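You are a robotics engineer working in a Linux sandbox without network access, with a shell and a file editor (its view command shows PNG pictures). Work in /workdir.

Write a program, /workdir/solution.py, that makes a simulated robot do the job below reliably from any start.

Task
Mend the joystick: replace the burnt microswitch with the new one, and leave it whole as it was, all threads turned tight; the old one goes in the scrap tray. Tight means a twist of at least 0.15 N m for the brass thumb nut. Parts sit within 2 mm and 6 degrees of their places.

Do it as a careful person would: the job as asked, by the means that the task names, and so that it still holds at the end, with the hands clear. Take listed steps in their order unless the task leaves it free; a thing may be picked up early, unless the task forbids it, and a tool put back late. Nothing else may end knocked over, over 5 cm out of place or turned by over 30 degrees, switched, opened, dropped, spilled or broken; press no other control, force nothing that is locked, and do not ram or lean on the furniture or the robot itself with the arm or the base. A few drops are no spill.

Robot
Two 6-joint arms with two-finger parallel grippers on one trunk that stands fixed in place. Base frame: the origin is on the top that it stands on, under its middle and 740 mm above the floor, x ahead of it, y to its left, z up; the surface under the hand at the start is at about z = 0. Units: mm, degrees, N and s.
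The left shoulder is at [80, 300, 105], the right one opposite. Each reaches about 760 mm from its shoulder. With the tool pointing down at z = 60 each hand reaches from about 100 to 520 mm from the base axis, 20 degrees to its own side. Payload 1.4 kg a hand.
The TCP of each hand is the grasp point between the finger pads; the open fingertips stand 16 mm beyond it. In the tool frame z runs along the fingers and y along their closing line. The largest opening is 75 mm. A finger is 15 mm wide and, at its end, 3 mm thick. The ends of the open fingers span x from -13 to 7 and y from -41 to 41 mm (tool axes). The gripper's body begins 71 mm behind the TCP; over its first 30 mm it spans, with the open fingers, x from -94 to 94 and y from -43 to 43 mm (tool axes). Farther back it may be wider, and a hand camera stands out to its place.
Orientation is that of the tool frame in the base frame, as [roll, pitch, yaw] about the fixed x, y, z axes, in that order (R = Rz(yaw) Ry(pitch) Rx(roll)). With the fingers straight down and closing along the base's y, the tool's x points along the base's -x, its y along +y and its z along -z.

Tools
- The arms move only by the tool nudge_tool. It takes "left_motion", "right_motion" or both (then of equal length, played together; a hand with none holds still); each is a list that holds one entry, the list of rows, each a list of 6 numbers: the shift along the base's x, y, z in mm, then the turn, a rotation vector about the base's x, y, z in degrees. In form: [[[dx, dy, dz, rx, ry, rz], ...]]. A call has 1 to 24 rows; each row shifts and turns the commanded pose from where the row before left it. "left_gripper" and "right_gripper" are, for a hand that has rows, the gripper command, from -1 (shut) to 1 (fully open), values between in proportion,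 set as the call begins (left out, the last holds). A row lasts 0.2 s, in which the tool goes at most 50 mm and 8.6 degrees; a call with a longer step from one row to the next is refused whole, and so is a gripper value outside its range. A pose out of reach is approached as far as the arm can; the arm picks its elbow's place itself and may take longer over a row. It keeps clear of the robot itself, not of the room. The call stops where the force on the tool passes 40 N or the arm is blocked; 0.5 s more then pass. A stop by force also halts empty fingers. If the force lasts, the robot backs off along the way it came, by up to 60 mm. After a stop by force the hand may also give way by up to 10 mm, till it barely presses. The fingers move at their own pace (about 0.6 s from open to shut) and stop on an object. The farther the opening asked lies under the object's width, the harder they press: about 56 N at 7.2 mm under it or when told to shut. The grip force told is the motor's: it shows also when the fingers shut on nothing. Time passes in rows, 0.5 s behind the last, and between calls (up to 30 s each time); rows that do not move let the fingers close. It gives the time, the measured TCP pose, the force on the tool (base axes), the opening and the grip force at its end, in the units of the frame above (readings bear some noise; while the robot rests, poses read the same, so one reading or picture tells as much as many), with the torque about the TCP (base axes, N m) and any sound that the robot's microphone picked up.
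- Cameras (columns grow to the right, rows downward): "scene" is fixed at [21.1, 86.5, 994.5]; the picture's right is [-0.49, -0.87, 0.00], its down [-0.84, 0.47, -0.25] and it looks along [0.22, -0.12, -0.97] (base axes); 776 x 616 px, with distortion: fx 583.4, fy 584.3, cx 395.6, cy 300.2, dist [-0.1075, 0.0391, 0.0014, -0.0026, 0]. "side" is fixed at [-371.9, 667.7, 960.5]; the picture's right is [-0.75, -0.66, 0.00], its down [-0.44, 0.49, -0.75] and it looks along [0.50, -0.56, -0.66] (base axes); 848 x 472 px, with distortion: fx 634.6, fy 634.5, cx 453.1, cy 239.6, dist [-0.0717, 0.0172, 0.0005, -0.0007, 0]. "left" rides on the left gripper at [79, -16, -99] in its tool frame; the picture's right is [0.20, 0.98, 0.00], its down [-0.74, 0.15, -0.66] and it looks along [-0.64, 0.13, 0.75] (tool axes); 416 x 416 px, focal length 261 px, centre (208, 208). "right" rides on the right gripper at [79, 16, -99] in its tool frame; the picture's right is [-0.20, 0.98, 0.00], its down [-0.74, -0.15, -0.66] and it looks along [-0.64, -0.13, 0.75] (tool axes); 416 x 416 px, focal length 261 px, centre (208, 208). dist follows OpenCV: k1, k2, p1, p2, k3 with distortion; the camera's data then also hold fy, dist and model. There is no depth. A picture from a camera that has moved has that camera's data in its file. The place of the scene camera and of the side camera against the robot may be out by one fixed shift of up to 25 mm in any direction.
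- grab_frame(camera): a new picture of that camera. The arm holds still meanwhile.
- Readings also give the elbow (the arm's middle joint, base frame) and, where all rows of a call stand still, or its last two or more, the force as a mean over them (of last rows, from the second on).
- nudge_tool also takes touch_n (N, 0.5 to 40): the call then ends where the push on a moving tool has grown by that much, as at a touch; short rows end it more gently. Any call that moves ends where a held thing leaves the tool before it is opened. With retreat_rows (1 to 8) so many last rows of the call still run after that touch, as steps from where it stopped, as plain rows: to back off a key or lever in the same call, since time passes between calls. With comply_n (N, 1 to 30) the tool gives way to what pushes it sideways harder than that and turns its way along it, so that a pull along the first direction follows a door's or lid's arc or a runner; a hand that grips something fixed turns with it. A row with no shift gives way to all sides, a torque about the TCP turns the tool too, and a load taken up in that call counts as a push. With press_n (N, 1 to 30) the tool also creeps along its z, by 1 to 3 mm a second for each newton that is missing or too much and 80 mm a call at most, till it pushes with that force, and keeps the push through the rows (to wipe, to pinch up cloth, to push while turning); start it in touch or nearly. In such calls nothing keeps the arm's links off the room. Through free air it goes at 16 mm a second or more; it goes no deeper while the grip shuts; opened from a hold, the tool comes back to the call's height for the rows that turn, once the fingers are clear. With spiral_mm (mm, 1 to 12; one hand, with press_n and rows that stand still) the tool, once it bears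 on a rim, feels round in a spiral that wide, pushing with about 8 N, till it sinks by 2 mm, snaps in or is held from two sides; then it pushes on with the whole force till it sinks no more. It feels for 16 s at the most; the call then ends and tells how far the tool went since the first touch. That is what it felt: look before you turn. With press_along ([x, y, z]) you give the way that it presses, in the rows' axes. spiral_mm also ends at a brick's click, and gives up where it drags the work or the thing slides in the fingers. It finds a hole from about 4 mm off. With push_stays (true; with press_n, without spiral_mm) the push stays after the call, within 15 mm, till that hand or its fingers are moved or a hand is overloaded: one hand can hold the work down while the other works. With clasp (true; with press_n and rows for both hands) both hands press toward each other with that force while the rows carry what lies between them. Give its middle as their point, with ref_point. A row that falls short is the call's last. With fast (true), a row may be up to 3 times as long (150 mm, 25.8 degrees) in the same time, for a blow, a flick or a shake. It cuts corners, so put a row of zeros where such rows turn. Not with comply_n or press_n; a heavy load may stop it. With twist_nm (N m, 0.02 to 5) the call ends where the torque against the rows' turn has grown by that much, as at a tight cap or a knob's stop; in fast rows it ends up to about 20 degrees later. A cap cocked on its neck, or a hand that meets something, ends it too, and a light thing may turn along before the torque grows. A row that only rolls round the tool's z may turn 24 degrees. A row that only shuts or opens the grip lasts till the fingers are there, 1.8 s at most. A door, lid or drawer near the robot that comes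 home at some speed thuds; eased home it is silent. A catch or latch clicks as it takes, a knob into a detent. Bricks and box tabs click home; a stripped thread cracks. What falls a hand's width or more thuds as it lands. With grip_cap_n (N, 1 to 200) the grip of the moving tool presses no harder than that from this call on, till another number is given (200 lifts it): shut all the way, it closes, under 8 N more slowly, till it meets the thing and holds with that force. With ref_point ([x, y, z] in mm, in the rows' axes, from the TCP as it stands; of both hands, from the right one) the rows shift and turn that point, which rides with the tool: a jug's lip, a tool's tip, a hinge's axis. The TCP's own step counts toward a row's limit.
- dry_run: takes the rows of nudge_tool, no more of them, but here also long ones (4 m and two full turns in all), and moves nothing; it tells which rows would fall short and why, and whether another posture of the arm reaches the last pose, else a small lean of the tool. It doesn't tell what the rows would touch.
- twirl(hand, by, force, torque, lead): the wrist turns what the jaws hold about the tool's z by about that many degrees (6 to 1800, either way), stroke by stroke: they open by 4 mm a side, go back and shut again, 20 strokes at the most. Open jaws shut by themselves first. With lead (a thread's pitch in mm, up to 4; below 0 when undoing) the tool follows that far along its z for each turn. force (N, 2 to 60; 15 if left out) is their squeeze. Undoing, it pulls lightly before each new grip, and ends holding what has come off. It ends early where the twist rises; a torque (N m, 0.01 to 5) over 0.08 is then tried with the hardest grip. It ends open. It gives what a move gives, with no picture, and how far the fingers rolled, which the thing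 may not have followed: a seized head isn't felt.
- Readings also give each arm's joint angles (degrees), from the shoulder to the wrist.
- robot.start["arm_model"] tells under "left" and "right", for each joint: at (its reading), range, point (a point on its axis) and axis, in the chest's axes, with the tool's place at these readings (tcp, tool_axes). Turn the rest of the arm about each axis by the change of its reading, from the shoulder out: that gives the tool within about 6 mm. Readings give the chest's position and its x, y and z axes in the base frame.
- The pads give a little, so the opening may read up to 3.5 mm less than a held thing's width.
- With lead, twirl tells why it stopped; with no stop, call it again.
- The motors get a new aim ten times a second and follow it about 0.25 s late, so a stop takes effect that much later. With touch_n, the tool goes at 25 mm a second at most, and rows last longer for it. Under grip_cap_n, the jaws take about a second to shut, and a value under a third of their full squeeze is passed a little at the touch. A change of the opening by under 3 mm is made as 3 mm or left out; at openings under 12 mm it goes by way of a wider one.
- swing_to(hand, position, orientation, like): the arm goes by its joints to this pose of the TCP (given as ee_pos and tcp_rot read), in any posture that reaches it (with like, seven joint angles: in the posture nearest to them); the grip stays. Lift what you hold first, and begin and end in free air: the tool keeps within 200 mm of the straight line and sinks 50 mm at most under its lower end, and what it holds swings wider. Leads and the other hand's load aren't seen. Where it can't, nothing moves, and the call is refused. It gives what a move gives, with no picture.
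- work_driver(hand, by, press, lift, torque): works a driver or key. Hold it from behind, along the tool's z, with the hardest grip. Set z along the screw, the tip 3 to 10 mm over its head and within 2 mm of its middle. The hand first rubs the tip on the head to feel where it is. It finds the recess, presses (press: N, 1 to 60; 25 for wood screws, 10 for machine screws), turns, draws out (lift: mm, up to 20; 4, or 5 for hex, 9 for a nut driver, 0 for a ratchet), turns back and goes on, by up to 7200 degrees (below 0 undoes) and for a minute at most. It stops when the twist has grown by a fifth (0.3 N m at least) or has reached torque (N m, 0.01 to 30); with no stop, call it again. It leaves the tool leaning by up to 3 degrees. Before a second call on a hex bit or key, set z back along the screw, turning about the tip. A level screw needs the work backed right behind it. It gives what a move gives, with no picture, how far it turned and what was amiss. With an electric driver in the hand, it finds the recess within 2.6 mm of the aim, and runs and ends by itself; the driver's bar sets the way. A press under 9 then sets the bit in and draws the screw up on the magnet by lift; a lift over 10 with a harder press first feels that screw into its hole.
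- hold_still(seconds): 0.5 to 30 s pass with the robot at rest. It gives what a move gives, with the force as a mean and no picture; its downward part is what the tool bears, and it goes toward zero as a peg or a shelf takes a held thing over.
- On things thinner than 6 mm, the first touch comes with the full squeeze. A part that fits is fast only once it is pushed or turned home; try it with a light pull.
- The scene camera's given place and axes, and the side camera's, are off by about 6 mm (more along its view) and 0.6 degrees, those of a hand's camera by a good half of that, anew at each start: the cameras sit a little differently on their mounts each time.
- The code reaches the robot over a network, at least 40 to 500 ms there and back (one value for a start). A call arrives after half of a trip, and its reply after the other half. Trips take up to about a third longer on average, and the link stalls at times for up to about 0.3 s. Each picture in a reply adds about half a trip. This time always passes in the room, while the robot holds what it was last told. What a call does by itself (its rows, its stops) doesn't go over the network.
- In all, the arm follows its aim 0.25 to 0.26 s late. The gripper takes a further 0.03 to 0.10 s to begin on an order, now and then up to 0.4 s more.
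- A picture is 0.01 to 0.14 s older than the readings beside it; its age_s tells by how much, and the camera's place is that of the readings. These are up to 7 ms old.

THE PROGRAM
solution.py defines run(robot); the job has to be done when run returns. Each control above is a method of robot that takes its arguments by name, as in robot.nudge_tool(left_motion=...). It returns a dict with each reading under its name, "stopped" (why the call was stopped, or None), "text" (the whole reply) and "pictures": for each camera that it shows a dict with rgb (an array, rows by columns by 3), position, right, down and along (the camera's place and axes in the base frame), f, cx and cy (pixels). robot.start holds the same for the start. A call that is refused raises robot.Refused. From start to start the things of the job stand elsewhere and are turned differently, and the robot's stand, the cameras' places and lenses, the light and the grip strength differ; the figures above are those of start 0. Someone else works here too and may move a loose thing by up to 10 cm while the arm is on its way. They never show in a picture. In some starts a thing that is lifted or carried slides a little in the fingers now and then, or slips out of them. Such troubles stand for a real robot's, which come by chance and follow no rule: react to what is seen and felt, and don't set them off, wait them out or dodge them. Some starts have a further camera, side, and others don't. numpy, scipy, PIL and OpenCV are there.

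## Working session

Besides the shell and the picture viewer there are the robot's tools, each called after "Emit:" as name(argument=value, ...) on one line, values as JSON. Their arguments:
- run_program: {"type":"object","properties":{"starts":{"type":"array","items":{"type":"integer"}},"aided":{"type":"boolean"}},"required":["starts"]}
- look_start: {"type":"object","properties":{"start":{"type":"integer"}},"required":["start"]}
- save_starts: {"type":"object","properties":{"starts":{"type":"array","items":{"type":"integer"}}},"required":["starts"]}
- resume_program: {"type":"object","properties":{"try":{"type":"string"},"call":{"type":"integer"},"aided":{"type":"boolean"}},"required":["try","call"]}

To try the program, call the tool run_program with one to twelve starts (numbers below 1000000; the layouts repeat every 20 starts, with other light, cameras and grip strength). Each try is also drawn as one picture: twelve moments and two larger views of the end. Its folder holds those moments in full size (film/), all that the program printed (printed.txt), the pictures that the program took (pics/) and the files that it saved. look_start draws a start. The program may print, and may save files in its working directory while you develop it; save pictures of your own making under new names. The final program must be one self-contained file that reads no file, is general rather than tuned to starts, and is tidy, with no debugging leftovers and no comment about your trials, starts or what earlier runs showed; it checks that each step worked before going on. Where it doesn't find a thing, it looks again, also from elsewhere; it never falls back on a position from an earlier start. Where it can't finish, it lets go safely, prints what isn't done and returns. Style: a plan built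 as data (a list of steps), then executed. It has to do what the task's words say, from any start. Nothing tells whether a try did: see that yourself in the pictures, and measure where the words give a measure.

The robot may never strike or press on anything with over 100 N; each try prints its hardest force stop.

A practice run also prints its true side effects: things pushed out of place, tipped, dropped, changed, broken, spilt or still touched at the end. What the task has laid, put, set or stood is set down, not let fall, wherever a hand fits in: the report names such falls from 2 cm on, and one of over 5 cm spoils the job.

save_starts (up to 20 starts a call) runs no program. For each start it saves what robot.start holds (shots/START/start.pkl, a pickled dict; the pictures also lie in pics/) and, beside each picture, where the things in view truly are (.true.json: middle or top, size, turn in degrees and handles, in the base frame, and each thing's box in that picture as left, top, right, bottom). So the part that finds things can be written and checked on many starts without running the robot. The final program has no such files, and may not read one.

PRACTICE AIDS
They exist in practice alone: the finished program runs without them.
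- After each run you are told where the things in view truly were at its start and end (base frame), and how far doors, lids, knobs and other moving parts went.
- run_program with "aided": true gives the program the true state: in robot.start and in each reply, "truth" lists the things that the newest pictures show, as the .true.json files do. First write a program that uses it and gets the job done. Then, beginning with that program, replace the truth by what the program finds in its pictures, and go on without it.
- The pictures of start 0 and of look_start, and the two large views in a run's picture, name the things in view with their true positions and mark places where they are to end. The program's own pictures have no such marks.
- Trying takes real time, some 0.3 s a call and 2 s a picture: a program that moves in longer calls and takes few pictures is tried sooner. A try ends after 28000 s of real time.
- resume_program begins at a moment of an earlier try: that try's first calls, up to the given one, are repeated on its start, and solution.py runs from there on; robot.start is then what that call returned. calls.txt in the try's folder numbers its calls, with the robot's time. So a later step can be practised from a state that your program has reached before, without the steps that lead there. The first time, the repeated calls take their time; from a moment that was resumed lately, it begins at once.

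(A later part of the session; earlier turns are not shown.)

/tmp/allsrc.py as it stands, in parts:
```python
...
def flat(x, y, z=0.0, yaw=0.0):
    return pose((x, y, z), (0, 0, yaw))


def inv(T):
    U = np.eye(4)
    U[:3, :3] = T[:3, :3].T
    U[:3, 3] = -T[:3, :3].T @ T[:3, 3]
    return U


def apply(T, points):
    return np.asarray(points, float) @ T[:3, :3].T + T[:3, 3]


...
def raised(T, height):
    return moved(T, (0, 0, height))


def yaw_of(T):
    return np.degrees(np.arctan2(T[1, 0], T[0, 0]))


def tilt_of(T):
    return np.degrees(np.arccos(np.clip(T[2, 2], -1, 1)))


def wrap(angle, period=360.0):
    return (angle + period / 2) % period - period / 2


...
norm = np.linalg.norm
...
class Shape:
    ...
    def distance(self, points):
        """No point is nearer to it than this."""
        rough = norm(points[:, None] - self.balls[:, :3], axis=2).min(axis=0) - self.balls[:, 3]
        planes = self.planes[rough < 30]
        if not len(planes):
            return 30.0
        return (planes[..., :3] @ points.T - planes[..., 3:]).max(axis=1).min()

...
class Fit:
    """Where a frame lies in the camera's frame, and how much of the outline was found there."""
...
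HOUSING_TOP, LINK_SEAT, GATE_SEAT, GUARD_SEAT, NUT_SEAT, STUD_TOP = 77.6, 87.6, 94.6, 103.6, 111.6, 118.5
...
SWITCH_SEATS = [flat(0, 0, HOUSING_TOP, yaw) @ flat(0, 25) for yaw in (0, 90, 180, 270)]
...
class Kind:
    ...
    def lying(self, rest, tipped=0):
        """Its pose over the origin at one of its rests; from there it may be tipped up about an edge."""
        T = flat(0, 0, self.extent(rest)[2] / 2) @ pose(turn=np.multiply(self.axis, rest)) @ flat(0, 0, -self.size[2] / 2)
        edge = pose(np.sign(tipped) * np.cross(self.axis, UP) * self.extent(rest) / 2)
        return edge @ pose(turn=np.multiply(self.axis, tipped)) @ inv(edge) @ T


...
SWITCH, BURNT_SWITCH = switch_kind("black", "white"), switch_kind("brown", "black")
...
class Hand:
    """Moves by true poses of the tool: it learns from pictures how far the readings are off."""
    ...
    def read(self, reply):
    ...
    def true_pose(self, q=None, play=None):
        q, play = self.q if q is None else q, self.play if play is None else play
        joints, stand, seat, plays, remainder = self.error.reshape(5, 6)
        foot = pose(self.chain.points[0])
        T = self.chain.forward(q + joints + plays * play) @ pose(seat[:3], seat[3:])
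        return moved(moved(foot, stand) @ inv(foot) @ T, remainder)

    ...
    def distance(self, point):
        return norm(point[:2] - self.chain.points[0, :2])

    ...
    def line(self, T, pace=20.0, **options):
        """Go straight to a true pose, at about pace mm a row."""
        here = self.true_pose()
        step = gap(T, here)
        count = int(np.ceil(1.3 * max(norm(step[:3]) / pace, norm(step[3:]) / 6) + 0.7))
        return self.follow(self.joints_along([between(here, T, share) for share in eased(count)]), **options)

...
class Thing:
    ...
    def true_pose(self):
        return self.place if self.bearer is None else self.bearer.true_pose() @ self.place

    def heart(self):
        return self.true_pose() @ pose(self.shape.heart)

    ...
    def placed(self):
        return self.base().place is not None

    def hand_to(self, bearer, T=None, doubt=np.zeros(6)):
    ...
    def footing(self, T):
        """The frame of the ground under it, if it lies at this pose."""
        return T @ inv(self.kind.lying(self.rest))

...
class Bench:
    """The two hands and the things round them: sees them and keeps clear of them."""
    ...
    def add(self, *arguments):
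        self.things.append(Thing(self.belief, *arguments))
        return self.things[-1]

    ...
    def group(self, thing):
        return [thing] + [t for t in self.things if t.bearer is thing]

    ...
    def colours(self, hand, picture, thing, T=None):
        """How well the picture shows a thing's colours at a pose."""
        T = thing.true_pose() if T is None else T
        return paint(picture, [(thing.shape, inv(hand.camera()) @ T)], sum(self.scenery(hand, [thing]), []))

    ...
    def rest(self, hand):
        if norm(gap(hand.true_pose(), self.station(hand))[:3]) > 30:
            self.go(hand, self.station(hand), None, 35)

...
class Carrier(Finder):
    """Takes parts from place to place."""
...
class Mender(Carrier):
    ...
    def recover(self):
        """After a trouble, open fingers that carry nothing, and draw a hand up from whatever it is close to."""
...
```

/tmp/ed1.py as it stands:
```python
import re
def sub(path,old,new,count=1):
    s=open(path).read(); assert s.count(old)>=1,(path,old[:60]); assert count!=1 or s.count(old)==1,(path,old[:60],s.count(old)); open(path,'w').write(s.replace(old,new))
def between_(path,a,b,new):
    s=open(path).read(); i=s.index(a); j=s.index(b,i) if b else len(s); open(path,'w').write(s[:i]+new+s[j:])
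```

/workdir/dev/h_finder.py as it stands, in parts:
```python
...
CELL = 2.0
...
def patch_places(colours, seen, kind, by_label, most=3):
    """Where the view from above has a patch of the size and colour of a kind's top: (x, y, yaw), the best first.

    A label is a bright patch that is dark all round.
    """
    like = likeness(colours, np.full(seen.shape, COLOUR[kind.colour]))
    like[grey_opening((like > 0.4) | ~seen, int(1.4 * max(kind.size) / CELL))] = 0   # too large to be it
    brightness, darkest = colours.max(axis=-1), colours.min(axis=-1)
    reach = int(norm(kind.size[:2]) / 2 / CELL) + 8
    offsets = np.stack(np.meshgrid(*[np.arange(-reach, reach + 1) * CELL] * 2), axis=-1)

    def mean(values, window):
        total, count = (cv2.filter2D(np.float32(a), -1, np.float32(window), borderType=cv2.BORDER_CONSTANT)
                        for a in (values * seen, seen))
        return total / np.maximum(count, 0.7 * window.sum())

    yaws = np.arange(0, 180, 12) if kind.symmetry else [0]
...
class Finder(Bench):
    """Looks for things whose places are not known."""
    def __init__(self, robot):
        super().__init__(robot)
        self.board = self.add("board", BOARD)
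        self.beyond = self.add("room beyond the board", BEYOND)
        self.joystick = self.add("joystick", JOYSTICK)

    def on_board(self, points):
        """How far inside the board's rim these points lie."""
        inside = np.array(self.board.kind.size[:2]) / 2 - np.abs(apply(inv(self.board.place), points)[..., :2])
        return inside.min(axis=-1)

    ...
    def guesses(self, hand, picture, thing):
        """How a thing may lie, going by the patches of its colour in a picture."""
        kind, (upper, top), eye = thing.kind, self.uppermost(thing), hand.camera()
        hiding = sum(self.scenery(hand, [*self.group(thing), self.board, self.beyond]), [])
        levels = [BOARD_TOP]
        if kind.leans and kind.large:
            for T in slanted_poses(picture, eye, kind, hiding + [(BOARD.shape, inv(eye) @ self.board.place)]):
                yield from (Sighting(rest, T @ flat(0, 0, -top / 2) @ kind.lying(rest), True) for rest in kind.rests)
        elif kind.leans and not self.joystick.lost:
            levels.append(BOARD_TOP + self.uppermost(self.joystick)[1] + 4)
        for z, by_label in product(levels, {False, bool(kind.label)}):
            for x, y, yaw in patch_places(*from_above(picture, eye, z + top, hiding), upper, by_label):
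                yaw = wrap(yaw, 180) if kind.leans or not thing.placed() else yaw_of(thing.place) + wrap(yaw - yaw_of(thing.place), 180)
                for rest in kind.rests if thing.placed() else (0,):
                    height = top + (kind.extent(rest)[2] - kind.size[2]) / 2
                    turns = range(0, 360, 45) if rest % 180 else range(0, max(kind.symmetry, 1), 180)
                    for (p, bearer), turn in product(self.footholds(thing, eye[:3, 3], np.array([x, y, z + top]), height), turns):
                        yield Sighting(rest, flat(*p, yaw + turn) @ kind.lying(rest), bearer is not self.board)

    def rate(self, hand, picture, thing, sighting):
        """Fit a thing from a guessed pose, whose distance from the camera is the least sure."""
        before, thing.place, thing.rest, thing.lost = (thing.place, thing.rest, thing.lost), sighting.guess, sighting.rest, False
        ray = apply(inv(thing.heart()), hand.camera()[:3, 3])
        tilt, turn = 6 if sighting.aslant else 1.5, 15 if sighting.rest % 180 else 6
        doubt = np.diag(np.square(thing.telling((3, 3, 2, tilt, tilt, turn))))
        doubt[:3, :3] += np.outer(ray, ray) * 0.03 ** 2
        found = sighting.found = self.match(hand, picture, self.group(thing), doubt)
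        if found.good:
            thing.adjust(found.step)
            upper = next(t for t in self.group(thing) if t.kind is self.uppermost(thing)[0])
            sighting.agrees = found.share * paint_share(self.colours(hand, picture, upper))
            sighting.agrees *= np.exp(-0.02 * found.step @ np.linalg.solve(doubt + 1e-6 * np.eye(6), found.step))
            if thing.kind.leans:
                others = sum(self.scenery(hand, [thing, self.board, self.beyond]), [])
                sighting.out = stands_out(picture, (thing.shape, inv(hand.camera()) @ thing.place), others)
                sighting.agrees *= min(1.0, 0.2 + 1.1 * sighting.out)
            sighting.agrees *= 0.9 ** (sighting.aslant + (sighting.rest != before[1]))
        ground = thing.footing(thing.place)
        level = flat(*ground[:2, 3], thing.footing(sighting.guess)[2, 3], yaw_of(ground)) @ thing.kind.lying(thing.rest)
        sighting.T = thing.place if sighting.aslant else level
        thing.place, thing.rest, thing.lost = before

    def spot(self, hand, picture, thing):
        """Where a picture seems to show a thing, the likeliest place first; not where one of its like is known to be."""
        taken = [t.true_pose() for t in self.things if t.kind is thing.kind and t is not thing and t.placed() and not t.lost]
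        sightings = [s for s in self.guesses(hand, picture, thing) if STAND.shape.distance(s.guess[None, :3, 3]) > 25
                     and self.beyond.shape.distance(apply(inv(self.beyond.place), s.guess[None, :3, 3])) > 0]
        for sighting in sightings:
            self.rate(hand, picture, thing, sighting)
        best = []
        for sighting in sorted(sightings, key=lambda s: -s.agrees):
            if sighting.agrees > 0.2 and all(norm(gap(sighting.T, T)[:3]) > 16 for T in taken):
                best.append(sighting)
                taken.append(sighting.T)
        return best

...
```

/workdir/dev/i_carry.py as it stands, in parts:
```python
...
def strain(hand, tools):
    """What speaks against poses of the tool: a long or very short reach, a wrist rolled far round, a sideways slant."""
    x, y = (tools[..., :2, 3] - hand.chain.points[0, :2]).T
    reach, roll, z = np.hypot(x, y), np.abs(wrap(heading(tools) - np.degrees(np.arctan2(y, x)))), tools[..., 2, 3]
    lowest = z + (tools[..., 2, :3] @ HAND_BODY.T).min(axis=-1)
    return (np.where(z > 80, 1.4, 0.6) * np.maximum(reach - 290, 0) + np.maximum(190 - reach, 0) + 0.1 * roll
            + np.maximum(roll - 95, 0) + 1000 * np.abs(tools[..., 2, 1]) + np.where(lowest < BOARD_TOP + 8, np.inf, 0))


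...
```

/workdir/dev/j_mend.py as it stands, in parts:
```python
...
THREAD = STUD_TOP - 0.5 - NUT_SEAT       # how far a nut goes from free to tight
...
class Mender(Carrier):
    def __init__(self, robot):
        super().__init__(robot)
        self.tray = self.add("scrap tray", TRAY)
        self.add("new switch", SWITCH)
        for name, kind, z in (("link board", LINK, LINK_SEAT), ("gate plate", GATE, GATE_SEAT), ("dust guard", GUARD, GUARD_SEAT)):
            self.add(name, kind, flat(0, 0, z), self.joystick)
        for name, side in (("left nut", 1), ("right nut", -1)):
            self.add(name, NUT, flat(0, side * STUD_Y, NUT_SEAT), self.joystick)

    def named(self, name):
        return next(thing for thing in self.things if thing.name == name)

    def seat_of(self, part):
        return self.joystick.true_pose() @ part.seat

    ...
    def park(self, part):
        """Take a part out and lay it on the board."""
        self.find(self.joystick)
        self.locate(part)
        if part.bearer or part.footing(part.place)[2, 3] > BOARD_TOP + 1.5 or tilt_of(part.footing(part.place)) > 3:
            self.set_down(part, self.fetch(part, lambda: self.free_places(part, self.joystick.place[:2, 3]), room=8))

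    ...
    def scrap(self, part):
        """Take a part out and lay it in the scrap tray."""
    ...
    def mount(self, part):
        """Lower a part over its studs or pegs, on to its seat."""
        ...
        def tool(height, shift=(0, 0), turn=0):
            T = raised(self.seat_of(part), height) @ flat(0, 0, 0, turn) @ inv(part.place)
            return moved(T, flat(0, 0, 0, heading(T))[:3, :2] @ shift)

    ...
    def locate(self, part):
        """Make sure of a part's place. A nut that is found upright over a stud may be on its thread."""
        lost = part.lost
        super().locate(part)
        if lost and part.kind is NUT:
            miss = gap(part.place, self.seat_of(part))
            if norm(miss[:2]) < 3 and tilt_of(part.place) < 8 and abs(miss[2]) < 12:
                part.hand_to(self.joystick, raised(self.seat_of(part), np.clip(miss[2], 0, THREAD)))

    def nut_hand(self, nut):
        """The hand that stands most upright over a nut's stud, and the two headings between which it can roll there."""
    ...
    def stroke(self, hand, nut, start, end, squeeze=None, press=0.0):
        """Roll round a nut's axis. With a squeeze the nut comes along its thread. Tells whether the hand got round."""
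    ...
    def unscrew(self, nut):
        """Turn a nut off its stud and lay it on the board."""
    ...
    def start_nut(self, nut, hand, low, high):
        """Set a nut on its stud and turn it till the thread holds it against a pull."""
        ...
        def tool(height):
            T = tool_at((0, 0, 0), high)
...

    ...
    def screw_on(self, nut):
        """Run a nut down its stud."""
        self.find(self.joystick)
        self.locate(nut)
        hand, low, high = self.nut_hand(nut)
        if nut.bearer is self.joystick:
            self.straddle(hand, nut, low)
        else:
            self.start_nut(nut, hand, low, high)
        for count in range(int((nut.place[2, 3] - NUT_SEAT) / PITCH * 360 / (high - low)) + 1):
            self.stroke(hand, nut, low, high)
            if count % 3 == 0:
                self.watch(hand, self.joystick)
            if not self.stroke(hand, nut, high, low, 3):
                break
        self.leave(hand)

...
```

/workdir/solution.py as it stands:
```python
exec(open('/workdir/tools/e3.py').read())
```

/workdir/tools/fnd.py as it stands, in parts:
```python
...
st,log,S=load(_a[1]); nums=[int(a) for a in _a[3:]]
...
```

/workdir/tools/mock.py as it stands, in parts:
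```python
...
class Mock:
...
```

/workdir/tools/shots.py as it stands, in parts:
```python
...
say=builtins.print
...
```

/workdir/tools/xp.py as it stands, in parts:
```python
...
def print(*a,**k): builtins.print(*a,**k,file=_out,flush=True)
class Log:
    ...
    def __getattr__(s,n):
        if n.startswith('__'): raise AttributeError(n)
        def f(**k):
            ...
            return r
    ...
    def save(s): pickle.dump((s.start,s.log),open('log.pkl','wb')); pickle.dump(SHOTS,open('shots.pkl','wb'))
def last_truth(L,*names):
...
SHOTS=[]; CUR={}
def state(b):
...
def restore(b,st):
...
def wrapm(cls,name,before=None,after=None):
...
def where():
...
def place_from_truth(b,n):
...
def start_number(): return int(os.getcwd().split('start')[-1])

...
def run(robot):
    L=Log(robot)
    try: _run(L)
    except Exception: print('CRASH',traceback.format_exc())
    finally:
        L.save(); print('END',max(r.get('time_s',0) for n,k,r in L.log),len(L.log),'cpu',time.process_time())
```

View /workdir/out/m.png

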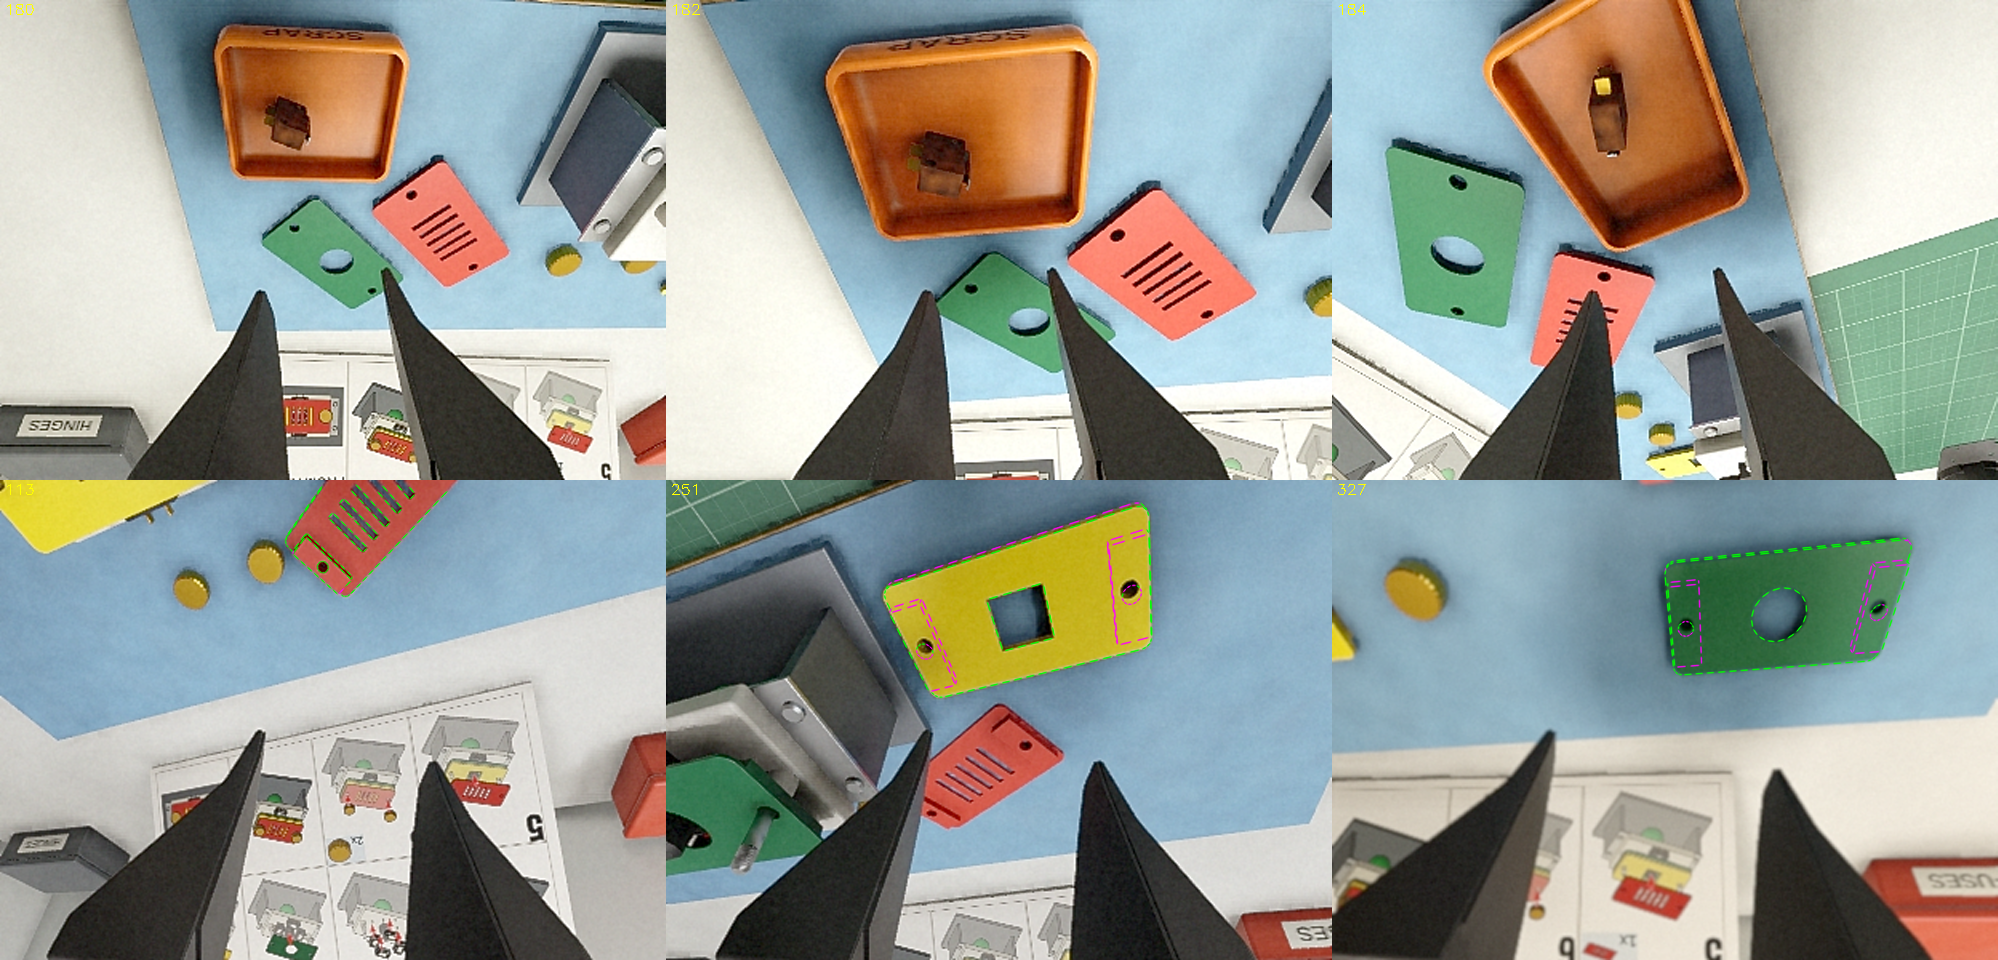

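```bash
cd /workdir; export OMP_NUM_THREADS=1; cat > /tmp/e4.py <<'EOF'
exec(open('/tmp/ed1.py').read())
p='dev/h_finder.py'
sub(p,'''        self.joystick = self.add("joystick", JOYSTICK)
''','''        self.joystick = self.add("joystick", JOYSTICK)
        self.tray = self.add("scrap tray", TRAY)
        self.grounds = [self.board, self.beyond, self.tray]
''')
sub('dev/j_mend.py','''        self.tray = self.add("scrap tray", TRAY)
''','')
sub(p,"[*self.group(thing), self.board, self.beyond]","self.group(thing) + self.grounds")
sub(p,"[thing, self.board, self.beyond]","[thing, *self.grounds]")
sub(p,"0.9 ** (sighting.aslant + (sighting.rest != before[1]))","0.9 ** (sighting.aslant + (sighting.rest != before[1] and not thing.kind.large))")
sub(p,"sorted(sightings, key=lambda s: -s.agrees):","sorted(sightings, key=lambda s: -s.agrees * np.sqrt(s.found.amount)):")
sub(p,"sighting.aslant, bearer","",0) if 0 else None
sub(p,"bearer is not self.board)","bearer not in self.grounds)")
EOF
python3 /tmp/e4.py; F="timeout 250 python3 tools/fnd.py"; ($F 016_start39 burnt 182 184 187 189;  $F 016_start32 " " 113 251; $F 016_start22 nut 98 101 430 433 440 442 ) > /tmp/oa 2>&1 &
($F 017_start22 " " 200 216 231 383 385; $F 017_start23 " " 168; $F 017_start28 nut 60 64 69 72; $F 020_start60 switch 51 90 145 188 210) > /tmp/ob 2>&1; wait; cut -c1-260 /tmp/oa /tmp/ob
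```

```text
182 close_look burnt switch 5.3s [([243, -288, 28], 111, 90)] |
184 close_look burnt switch 5.1s [([243, -288, 28], 111, 90)] |
187 ocate/find burnt switch 4.2s [([243, -288, 28], 111, 90)] |
189 ocate/find burnt switch 5.3s [([243, -288, 28], 111, 90)] | 0.58[242, -285, 28] r-90 y159 n20 o0.95 0.28[250, -290, 14] r0 y-67 n14 o0.78
113 close_look dust guard 1.6s [([290, 175, 14], -60, 180), ([249, 535, 23], 0, None)] | 0.81[289, 174, 18] r180 y29 n82 o1.00 0.52[298, 172, -5] r0A40 y-143 n43 o0.99
251 close_look gate plate 1.6s [([196, 230, 15], -90, 0)] | 0.67[196, 228, 10] r0 y0 n66 o0.99 0.27[187, 230, 24] r180A140 y1 n45 o0.97
98 close_look right nut 3.8s [([348, 89, 17], 14, 0), ([273, -67, 22], 120, 90)] | 0.70[269, -69, 22] r-90 y-59 n8 o0.97 0.57[223, 54, 126] r-90A92 y98 n9 o0.86 0.53[210, 49, 116] r90A84 y89 n6 o0.86
101 close_look right nut 0.7s [([348, 89, 17], 14, 0), ([273, -67, 22], 120, 90)] | 0.48[268, -68, 22] r-90 y-59 n14 o0.97
430 close_look right nut 2.3s [([348, 89, 17], 14, 0), ([294, -54, 22], -142, 90)] | 0.63[295, -52, 22] r90 y39 n13 o0.99
433 close_look right nut 0.7s [([348, 89, 17], 14, 0), ([294, -54, 22], -142, 90)] | 0.65[291, -54, 22] r90 y38 n11 o1.00
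440 close_look right nut 0.6s [([348, 89, 17], 14, 0), ([294, -54, 22], -142, 90)] | 0.58[290, -55, 22] r90 y39 n7 o1.00
442 close_look right nut 0.8s [([348, 89, 17], 14, 0), ([294, -54, 22], -142, 90)] | 0.64[291, -52, 22] r-90 y-142 n11 o1.00
200 close_look new switch 5.6s [([95, 98, 5], -64, 0)] | 0.74[93, 97, 0] r0 y-65 n48 o0.96 0.39[98, 105, 14] r90 y-153 n19 o0.84 0.21[193, -132, 20] r180 y-85 n12 o0.25
216 close_look new switch 6.4s [([95, 98, 5], -64, 0)] | 0.76[93, 96, 0] r0 y-63 n66 o0.99 0.28[87, 103, 14] r90 y27 n37 o0.93
231 close_look new switch 5.9s [([103, 105, 5], -69, 0)] | 0.78[101, 104, 0] r0 y-67 n62 o1.00 0.37[92, 109, 14] r90 y-22 n27 o0.95
383 close_look left nut 1.1s [([326, 23, 17], 119, 0), ([247, 45, 128], 150, 0)] | 0.77[326, 25, 10] r0 y0 n13 o1.00
385 close_look left nut 1.6s [([326, 23, 17], 119, 0), ([247, 45, 128], 150, 0)] | 0.82[325, 23, 10] r0 y0 n13 o0.98 0.22[270, 66, 101] r-90A92 y-87 n6 o0.81
168 close_look link board 1.7s [([244, 137, 20], -15, 8)] | 0.67[245, 134, 17] r0A6 y74 n49 o1.00
60 close_look left nut 2.9s [([248, -15, 134], 148, 0), ([248, -105, 128], -90, 0)] | 0.71[238, -5, 116] r0A2 y0 n12 o1.00 0.63[249, -17, 128] r0A4 y0 n12 o1.00 0.34[289, -39, 106] r-90A89 y90 n12 o0.99
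64 ocate/find left nut 2.4s [([248, -15, 134], 148, 0), ([248, -105, 128], -90, 0)] | 0.57[251, -11, 124] r0A0 y0 n9 o1.00 0.34[249, -19, 145] r180A176 y0 n12 o0.98
69 ocate/find left nut 4.2s [([248, -15, 134], 148, 0), ([248, -105, 128], -90, 0)] | 0.57[243, -15, 135] r90A89 y46 n15 o1.00 0.54[249, -26, 124] r0A3 y0 n8 o0.50 0.45[251, -41, 115] r0A1 y0 n5 o0.50
72 ocate/find left nut 2.1s [([248, -15, 134], 148, 0), ([248, -105, 128], -90, 0)] | 0.57[260, -9, 119] r0A1 y0 n7 o1.00 0.52[246, -22, 128] r0A1 y0 n8 o1.00 0.31[209, -39, 92] r0A2 y0 n5 o1.00
51 close_look new switch 7.6s [([257, 110, 24], -166, 90)] | 0.47[263, 109, 24] r90 y-177 n29 o0.92 0.46[220, -21, 100] r90A94 y0 n26 o0.84 0.21[204, 13, 100] r180A176 y177 n18 o0.83
90 close_look new switch 7.4s [([264, 96, 15], -43, 180)] | 0.60[267, 94, 20] r180 y-43 n31 o0.98 0.40[221, -29, 100] r-90A93 y-131 n25 o0.90
145 close_look new switch 6.2s [([265, 96, 24], -149, 90)] | 0.73[271, 97, 24] r-90 y46 n31 o0.94 0.41[223, -35, 102] r90A93 y-45 n21 o0.74 0.21[207, 6, 105] r180A176 y176 n16 o0.98
188 close_look new switch 8.0s [([263, 92, 15], 90, 0)] | 0.68[266, 90, 10] r0 y91 n40 o0.98 0.44[221, -32, 103] r-90A96 y138 n27 o0.74 0.24[258, 90, 24] r90 y2 n16 o0.97
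210 close_look new switch 5.0s [([265, 93, 24], 94, 90)] | 0.63[263, 86, 24] r-90 y-134 n38 o0.92
```

```bash
cd /workdir; export OMP_NUM_THREADS=1; cat > /tmp/e5.py <<'EOF'
exec(open('/tmp/ed1.py').read())
p='dev/h_finder.py'
s=open(p).read()
a="    like[grey_opening((like > 0.4) | ~seen, int(1.4 * max(kind.size) / CELL))] = 0   # too large to be it\n"
b="    brightness, darkest = colours.max(axis=-1), colours.min(axis=-1)\n"
sub(p,a+b,b+'''    if kind.colour == "brown":   # the tray's floor has the same hue
        like *= 255 * brightness < 0.75 * cv2.medianBlur(np.uint8(255 * brightness), 31)
'''+a)
p='dev/j_mend.py'
sub(p,'''            if norm(miss[:2]) < 3 and tilt_of(part.place) < 8 and abs(miss[2]) < 12:
                part.hand_to(self.joystick, raised(self.seat_of(part), np.clip(miss[2], 0, THREAD)))''','''            if norm(miss[:2]) < 15 and tilt_of(part.place) < 12 and miss[2] > -10:
                part.hand_to(self.joystick, raised(self.seat_of(part), THREAD - 1))''')
sub(p,'''            if not self.stroke(hand, nut, high, low, 3):
                break''','''            if not self.stroke(hand, nut, high, low, 3, press=3 * (nut.place[2, 3] > NUT_SEAT + THREAD - 1.3)):
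                break''')
EOF
python3 /tmp/e5.py; F="timeout 250 python3 tools/fnd.py"; $F 016_start39 burnt 182 184 187 189 191 193
cat > tools/cover.py <<'EOF'
# offline: can the planner take parts from random places on to their seats? usage: cover.py layout seed count [names]
import sys,os; sys.path.insert(0,'/workdir/tools'); _d='/tmp/mock/c%d'%os.getpid(); os.makedirs(_d,exist_ok=True); os.chdir(_d)
exec(open('/workdir/tools/xp.py').read()); say=builtins.print
from mock import Mock
n=int(sys.argv[1]); rng=np.random.default_rng(int(sys.argv[2])); L=Log(Mock(n)); b=Mender(L); place_from_truth(b,n); new=b.named('new switch')
if new.lost: new.hand_to(None,b.joystick.place@flat(-50,160,0,77))
Bench.match=lambda s,h,p,g,d: Fit(np.eye(4),.9,50,np.zeros(6),np.zeros((6,6)),np.zeros(6))
Hand.look=lambda s:None
def _find(s,t): t.lost=False
Finder.find=_find
for h in b.hands: h.lag[:]=0; h.learn_lag=lambda *a:None
def sink(s,h,T,short): h.line(T,2.5,free=False); return short>2
Carrier.sink=sink; Mender.work_down=lambda s,h,tool,e: h.line(tool(0),free=False) or True
P=b.beyond.place; b.beyond.place=None
for h in b.hands: b.rest(h)
b.beyond.place=P; ST={}
def snap(k): ST[k]=(state(b),copy.deepcopy((L.r.r,L.r.q,L.r.T)))
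for k in ('left nut','right nut'): b.unscrew(b.named(k))
for k in ('dust guard','gate plate','link board'): b.park(b.named(k))
for k,seat in enumerate(SWITCH_SEATS): b.add(*(("burnt switch", BURNT_SWITCH) if k==1 else ("sound switch", SWITCH)),seat,b.joystick)
new.seat=SWITCH_SEATS[1]; snap('burnt switch'); b.scrap(b.named('burnt switch'))
for k in ('new switch','link board','gate plate','dust guard'): snap(k); b.mount(b.named(k))
snap('left nut'); b.comes_off=lambda *a:False
names=[k for k in ST if len(sys.argv)<5 or k[:3] in sys.argv[4:]]; bad=0; N=int(sys.argv[3]); J=b.joystick.place
for i in range(N):
    k=names[i%len(names)]; restore(b,ST[k][0]); L.r.r,L.r.q,L.r.T=copy.deepcopy(ST[k][1]); L.log.clear(); t=b.named(k); b.shunned=[]
    t.rest=rng.choice(t.kind.rests) if rng.random()<.5 else 0
    c=J[:2,3] if rng.random()<.5 or t.bearer else t.place[:2,3]
    while True:
        T=flat(*(c+rng.normal(size=2)*(60,80)),10,rng.uniform(-180,180)); pts=apply(T@t.kind.lying(t.rest),t.shape.mid); ob=b.on_board(pts)
        if ob.max()<0: T[2,3]=0
        elif b.on_board(T[:3,3])<8: continue
        if all(o.shape.distance(apply(inv(o.true_pose()),pts))>1 for o in b.things if o is not t and o is not b.board and o.placed()): break
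    t.hand_to(None,T@t.kind.lying(t.rest)); r0=t.rest; t0=time.time(); c0=L.r.r['time_s']
    try:
        b.scrap(t) if k[0]=='b' else b.start_nut(t,*b.nut_hand(t)) if 'nut' in k else b.mount(t); res=None
    except Trouble as e: res=str(e)[:40]+' in '+'/'.join(f.name for f in traceback.extract_tb(e.__traceback__)[1:4] if f.name!='g'); bad+=1
    if res or time.time()-t0>25: say(n,k,'rel',(T[:2,3]-J[:2,3]).round(),'z',T[2,3],'yaw',round(yaw_of(T)),'rest',r0,'->',t.rest,res,'cpu %.0f'%(time.time()-t0),'t',round(L.r.r['time_s']-c0),flush=True)
say(n,'bad',bad,'of',N)
EOF
timeout 500 python3 tools/cover.py 0 1 42 > /tmp/oa 2>&1 & timeout 500 python3 tools/cover.py 2 2 42 > /tmp/ob 2>&1; wait; cat /tmp/oa /tmp/ob
```

```text
182 close_look burnt switch 6.4s [([243, -288, 28], 111, 90)] | 0.64[240, -285, 24] r-90 y162 n38 o0.86
184 close_look burnt switch 6.7s [([243, -288, 28], 111, 90)] | 0.27[262, -242, 24] r180 y178 n17 o0.42 0.22[219, -247, 28] r-90 y1 n15 o0.43
187 ocate/find burnt switch 5.2s [([243, -288, 28], 111, 90)] | 0.61[239, -286, 24] r90 y-20 n24 o0.84
189 ocate/find burnt switch 5.3s [([243, -288, 28], 111, 90)] | 0.56[241, -285, 28] r-90 y160 n20 o0.95 0.21[249, -293, 14] r0 y-110 n12 o0.74
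191 ocate/find burnt switch 5.3s [([243, -288, 28], 111, 90)] | 0.57[239, -283, 28] r-90 y158 n24 o0.93 0.37[279, -302, 10] r0 y-94 n12 o0.81 0.25[244, -289, 14] r0 y109 n17 o0.66
193 ocate/find burnt switch 1.1s [([243, -288, 28], 111, 90)] |
0 left nut rel [67. 13.] z 10.0 yaw 105 rest 180 -> 0 None cpu 57 t 125
0 gate plate rel [ -89. -159.] z 0.0 yaw 177 rest 0 -> 0 no hand can take the gate plate to its p in mount/fetch cpu 1 t 0
0 dust guard rel [146. -53.] z 10.0 yaw 77 rest 180 -> 0 None cpu 25 t 87
0 burnt switch rel [ 19. 149.] z 10.0 yaw 1 rest 0 -> 0 the left arm does not reach in scrap/travel cpu 1 t 12
0 link board rel [103. 175.] z 10.0 yaw -77 rest 180 -> 0 None cpu 26 t 86
0 left nut rel [ 69. 213.] z 10.0 yaw 139 rest 180 -> 0 None cpu 48 t 126
0 burnt switch rel [ 15. 115.] z 10.0 yaw -24 rest 0 -> 0 the left arm does not reach in scrap/travel cpu 1 t 13
0 bad 3 of 42
2 new switch rel [-100.   69.] z 0.0 yaw 52 rest 180 -> 0 None cpu 33 t 155
2 gate plate rel [ -49. -126.] z 10.0 yaw -77 rest 180 -> 0 None cpu 32 t 119
2 link board rel [117. 207.] z 10.0 yaw 64 rest 180 -> 0 None cpu 39 t 118
2 gate plate rel [ 157. -208.] z 10.0 yaw -153 rest 180 -> 0 None cpu 32 t 125
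2 link board rel [130. 187.] z 10.0 yaw -123 rest 180 -> 180 no hand can take the link board to its p in mount/set_right cpu 29 t 0
2 gate plate rel [  94. -106.] z 10.0 yaw -115 rest 180 -> 0 None cpu 32 t 116
2 link board rel [144. 173.] z 10.0 yaw 101 rest 180 -> 0 None cpu 37 t 119
2 gate plate rel [110. -21.] z 10.0 yaw 89 rest 180 -> 0 None cpu 29 t 119
2 burnt switch rel [-75. 101.] z 0.0 yaw -161 rest 0 -> 0 no clear way for the right arm in scrap/fetch cpu 6 t 3
2 dust guard rel [-47. 140.] z 10.0 yaw -113 rest 0 -> 0 no hand can take the dust guard to its p in mount/fetch cpu 1 t 0
2 left nut rel [165. 115.] z 10.0 yaw 128 rest 180 -> 0 None cpu 57 t 137
2 new switch rel [-245.    6.] z 0.0 yaw -36 rest 180 -> 180 no clear way for the right arm in mount/set_right cpu 20 t 5
2 link board rel [-126.    1.] z 0.0 yaw 61 rest 180 -> 0 None cpu 38 t 116
2 bad 4 of 42
```

```bash
cd /workdir; export OMP_NUM_THREADS=1; cat > /tmp/e6.py <<'EOF'
exec(open('/tmp/ed1.py').read())
p='dev/i_carry.py'
sub(p,"np.where(lowest < BOARD_TOP + 8, np.inf, 0))","np.where((lowest < BOARD_TOP + 8) | (reach > 510), np.inf, 0))")
p='tools/cover.py'
sub(p,"    t.rest=rng.choice(t.kind.rests) if rng.random()<.5 else 0\n    c=J[:2,3] if rng.random()<.5 or t.bearer else t.place[:2,3]\n",
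"    MOVED=os.environ.get('MOVED'); t.rest=rng.choice(t.kind.rests) if rng.random()<.5 and not MOVED else 0\n    c=J[:2,3] if (rng.random()<.5 and not MOVED) or t.bearer else t.place[:2,3]\n")
sub(p,"        T=flat(*(c+rng.normal(size=2)*(60,80)),10,rng.uniform(-180,180));","        T=flat(*(c+(flat(0,0,0,rng.uniform(0,360))[:2,0]*rng.uniform(40,100) if MOVED else rng.normal(size=2)*(60,80))),10,yaw_of(t.true_pose())+rng.uniform(-180,180)*(.1 if MOVED else 1));")
sub(p,"        if ob.max()<0: T[2,3]=0","        if ob.max()<0 and not MOVED: T[2,3]=0")
sub(p,"time.time()-t0>25: say(","time.time()-t0>60: say([(o.name[:4],round(d)) for o in b.things if o is not t and o is not b.board and o.placed() and (d:=o.shape.distance(apply(inv(o.true_pose()),pts)))<20],")
EOF
python3 /tmp/e6.py
(for n in 0 1; do MOVED=1 timeout 280 python3 tools/cover.py $n 1 100 new lin gat dus lef; done) > /tmp/oa 2>&1 & (for n in 2 3; do MOVED=1 timeout 280 python3 tools/cover.py $n 2 100 new lin gat dus lef; done) > /tmp/ob 2>&1; wait; cat /tmp/oa /tmp/ob
```

```text
0 bad 0 of 100
1 bad 0 of 100
[] 3 dust guard rel [193.  38.] z 10.0 yaw 3 rest 0 -> 0 no hand can take the dust guard to its p in mount/fetch cpu 1 t 0
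```

```bash
cd /workdir; export OMP_NUM_THREADS=1; cat > /tmp/e7.py <<'EOF'
exec(open('/tmp/ed1.py').read())
p='tools/xp.py'
sub(p,'''    L=Log(robot)
    try: _run(L)
    except Exception: print('CRASH',traceback.format_exc())''','''    L=Log(robot)
    import signal
    def late(*a): raise TimeoutError('real time is up')
    signal.signal(signal.SIGALRM,late); signal.alarm(int(60*globals().get('MINUTES',48)))
    try: _run(L)
    except Exception: print('CRASH',traceback.format_exc()[-1500:])''')
sub(p,"        L.save(); print('END'","        signal.alarm(0); L.save(); print('END'")
EOF
python3 /tmp/e7.py
cat > tools/e4.py <<'EOF'
# start//100: 1 plain run, 2 run with the fingers opened on the way (recovery test), 3 nut turn-overs, 4 plate flips
exec(open('/workdir/tools/xp.py').read())
_plain=_run
def tries(b,f,*a):
    for i in range(3):
        try: return f(*a)
        except Trouble as e: print('Trouble:',e); b.recover()
def turn(b,L,part,ends,key):
    tries(b,b.turn_over,part,ends)
    P,rest=part.true_pose(),part.rest
    tries(b,b.find,part)
    print('RESULT',part.name,'expected',rest,P[:3,3].round(),'found',part.rest,part.place[:3,3].round(),part.lost,last_truth(L,key))
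def with_drops(L,n):
    rng=np.random.default_rng(n); names=['left nut','right nut','dust guard','gate plate','link board','burnt switch','new switch']
    todo={(k,ph) for k in names for ph in ((0,1) if 'switch' not in k else (0,)) if rng.random()<RATE}; print('DROPS',todo)
    real=Log.__getattr__(L,'nudge_tool'); grip={}
    def nudge(**k):
        h=next(h for h in CUR['b'].hands if h.name+'_motion' in k); g=h.name+'_gripper'; grip[g]=k.get(g,grip.get(g)); w=where()
        key=h.held and (h.held.name,int('switch' not in h.held.name and CUR['b'].named('new switch').seat is not None)); rows=k[h.name+'_motion'][0]
        if key in todo and len(rows)>3 and ('/go/' in w or ('/pick/line' in w and rng.random()<.2)):
            todo.remove(key); j=rng.integers(1,len(rows)); M=h.name+'_motion'
            r=real(**{M:[rows[:j]]}); print('DROP',key,'#%d'%len(L.log),r[h.name+'_ee_pos'])
            real(**{M:[[[0]*6]],g:min(grip[g]+.5,1)}); real(**{M:[rows[j:]]})
            r=real(**{M:[[[0]*6]],g:grip[g]}); return r
        return real(**k)
    L.nudge_tool=nudge; _plain(L)
RATE=.33
wrapm(Finder,'find',after=lambda r,b,t: t.kind.leans and 'truth' in b.hands[0].robot.start and b.hands[0].robot.log[-1][0]=='grab_frame' and 'close_look' in SHOTS[-1]['tag'] and SHOTS[-1]['n']==len(b.hands[0].robot.log) and not SHOTS[-1].get('told') and (SHOTS[-1].update(told=1) or print('FOUND',t.name,t.heart()[:3,3].round(),'rest',t.rest,'tilt',round(tilt_of(t.footing(t.place))),[x for x in last_truth(b.hands[0].robot,'') if norm(np.array(x[1])-t.heart()[:3,3])<35])))
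def _run(L):
    n=start_number(); kind=n//100%10
    if kind==1: return _plain(L)
    if kind==2: return with_drops(L,n)
    b=Mender(L); tries(b,b.survey)
    if kind==3:
        s=b.named('left nut'); tries(b,b.unscrew,s)
        for sense in (-1,1,-1,1):
            for i in range(4):
                r=wrap(s.rest-90*sense); turn(b,L,s,[(180 if r==-180 else int(r),10*sense)],'brass')
    if kind==4:
        for k in ('left nut','right nut'): tries(b,b.unscrew,b.named(k))
        g=b.named('dust guard')
        for i in range(2): tries(b,b.park,g); tries(b,b.mount,g)
        for k in ('dust guard','gate plate','link board'): tries(b,b.park,b.named(k))
        for k in ('link board','dust guard','gate plate'):
            for i in range(2): r=180-b.named(k).rest; turn(b,L,b.named(k),[(r,66),(r,-66)],k[:4])
MINUTES=45
EOF
echo "exec(open('/workdir/tools/e4.py').read())" > solution.py
for n in 4 12; do timeout 200 python3 tools/plan.py $n & done; wait; for n in 8 13; do timeout 200 python3 tools/plan.py $n & done; wait; mkdir -p /tmp/mock/x_start200; cd /tmp/mock/x_start200; timeout 100 python3 -c "
import sys; sys.path.insert(0,'/workdir/tools')
from mock import Mock
exec(open('/workdir/solution.py').read()); MINUTES=.3; run(Mock(0))"; cut -c1-200 dev.txt | head -12; tail -5 dev.txt
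```

```text
4 [248.0, 90.0] ok cpu 15 t 591.4 l.l.l.l.l.lllllll
12 [198.0, 90.0] ok cpu 16 t 601.4 l.l.l.l.l.lrlllll
8 [248.0, -60.0] ok cpu 15 t 583.4 r.r.r.r.r.rlrrrrr
13 [248.0, -110.0] ok cpu 22 t 609.8 r.r.r.r.r.rl.rrrrrr
DROPS {('link board', 0), ('right nut', 0), ('new switch', 0), ('right nut', 1)}
STEP survey None #0 t 0
   #2 nudge_tool {} None [''] 4.0
    go #2 left [230. 290. 200.] -90 miss [ -2.17  -0.34  -1.02   0.55 -10.73   2.22] t 4.0
   #4 nudge_tool {} None [''] 8.0
    go #4 right [ 230. -290.  200.] 90 miss [ -2.37   0.05  -0.91  -0.56 -10.63  -2.3 ] t 8.0
   #6 nudge_tool {} None [''] 9.0
   #8 nudge_tool {} None [''] 10.0
   #10 nudge_tool {} None [''] 11.0
   #12 nudge_tool {} None [''] 12.0
   #14 nudge_tool {} None [''] 13.0
   #16 nudge_tool {} None [''] 14.0
                    ~~~~~~~~~~~~^^^^^^^^^^^^^^^^^^^^^^^^^^^^^^^^^^^^^^^^^^^^^^^^^^^^^^^^^^^^^^^^^^^^^^^
  File "<string>", line 92, in late
TimeoutError: real time is up

END 158.0 140 cpu 18.379443689
```

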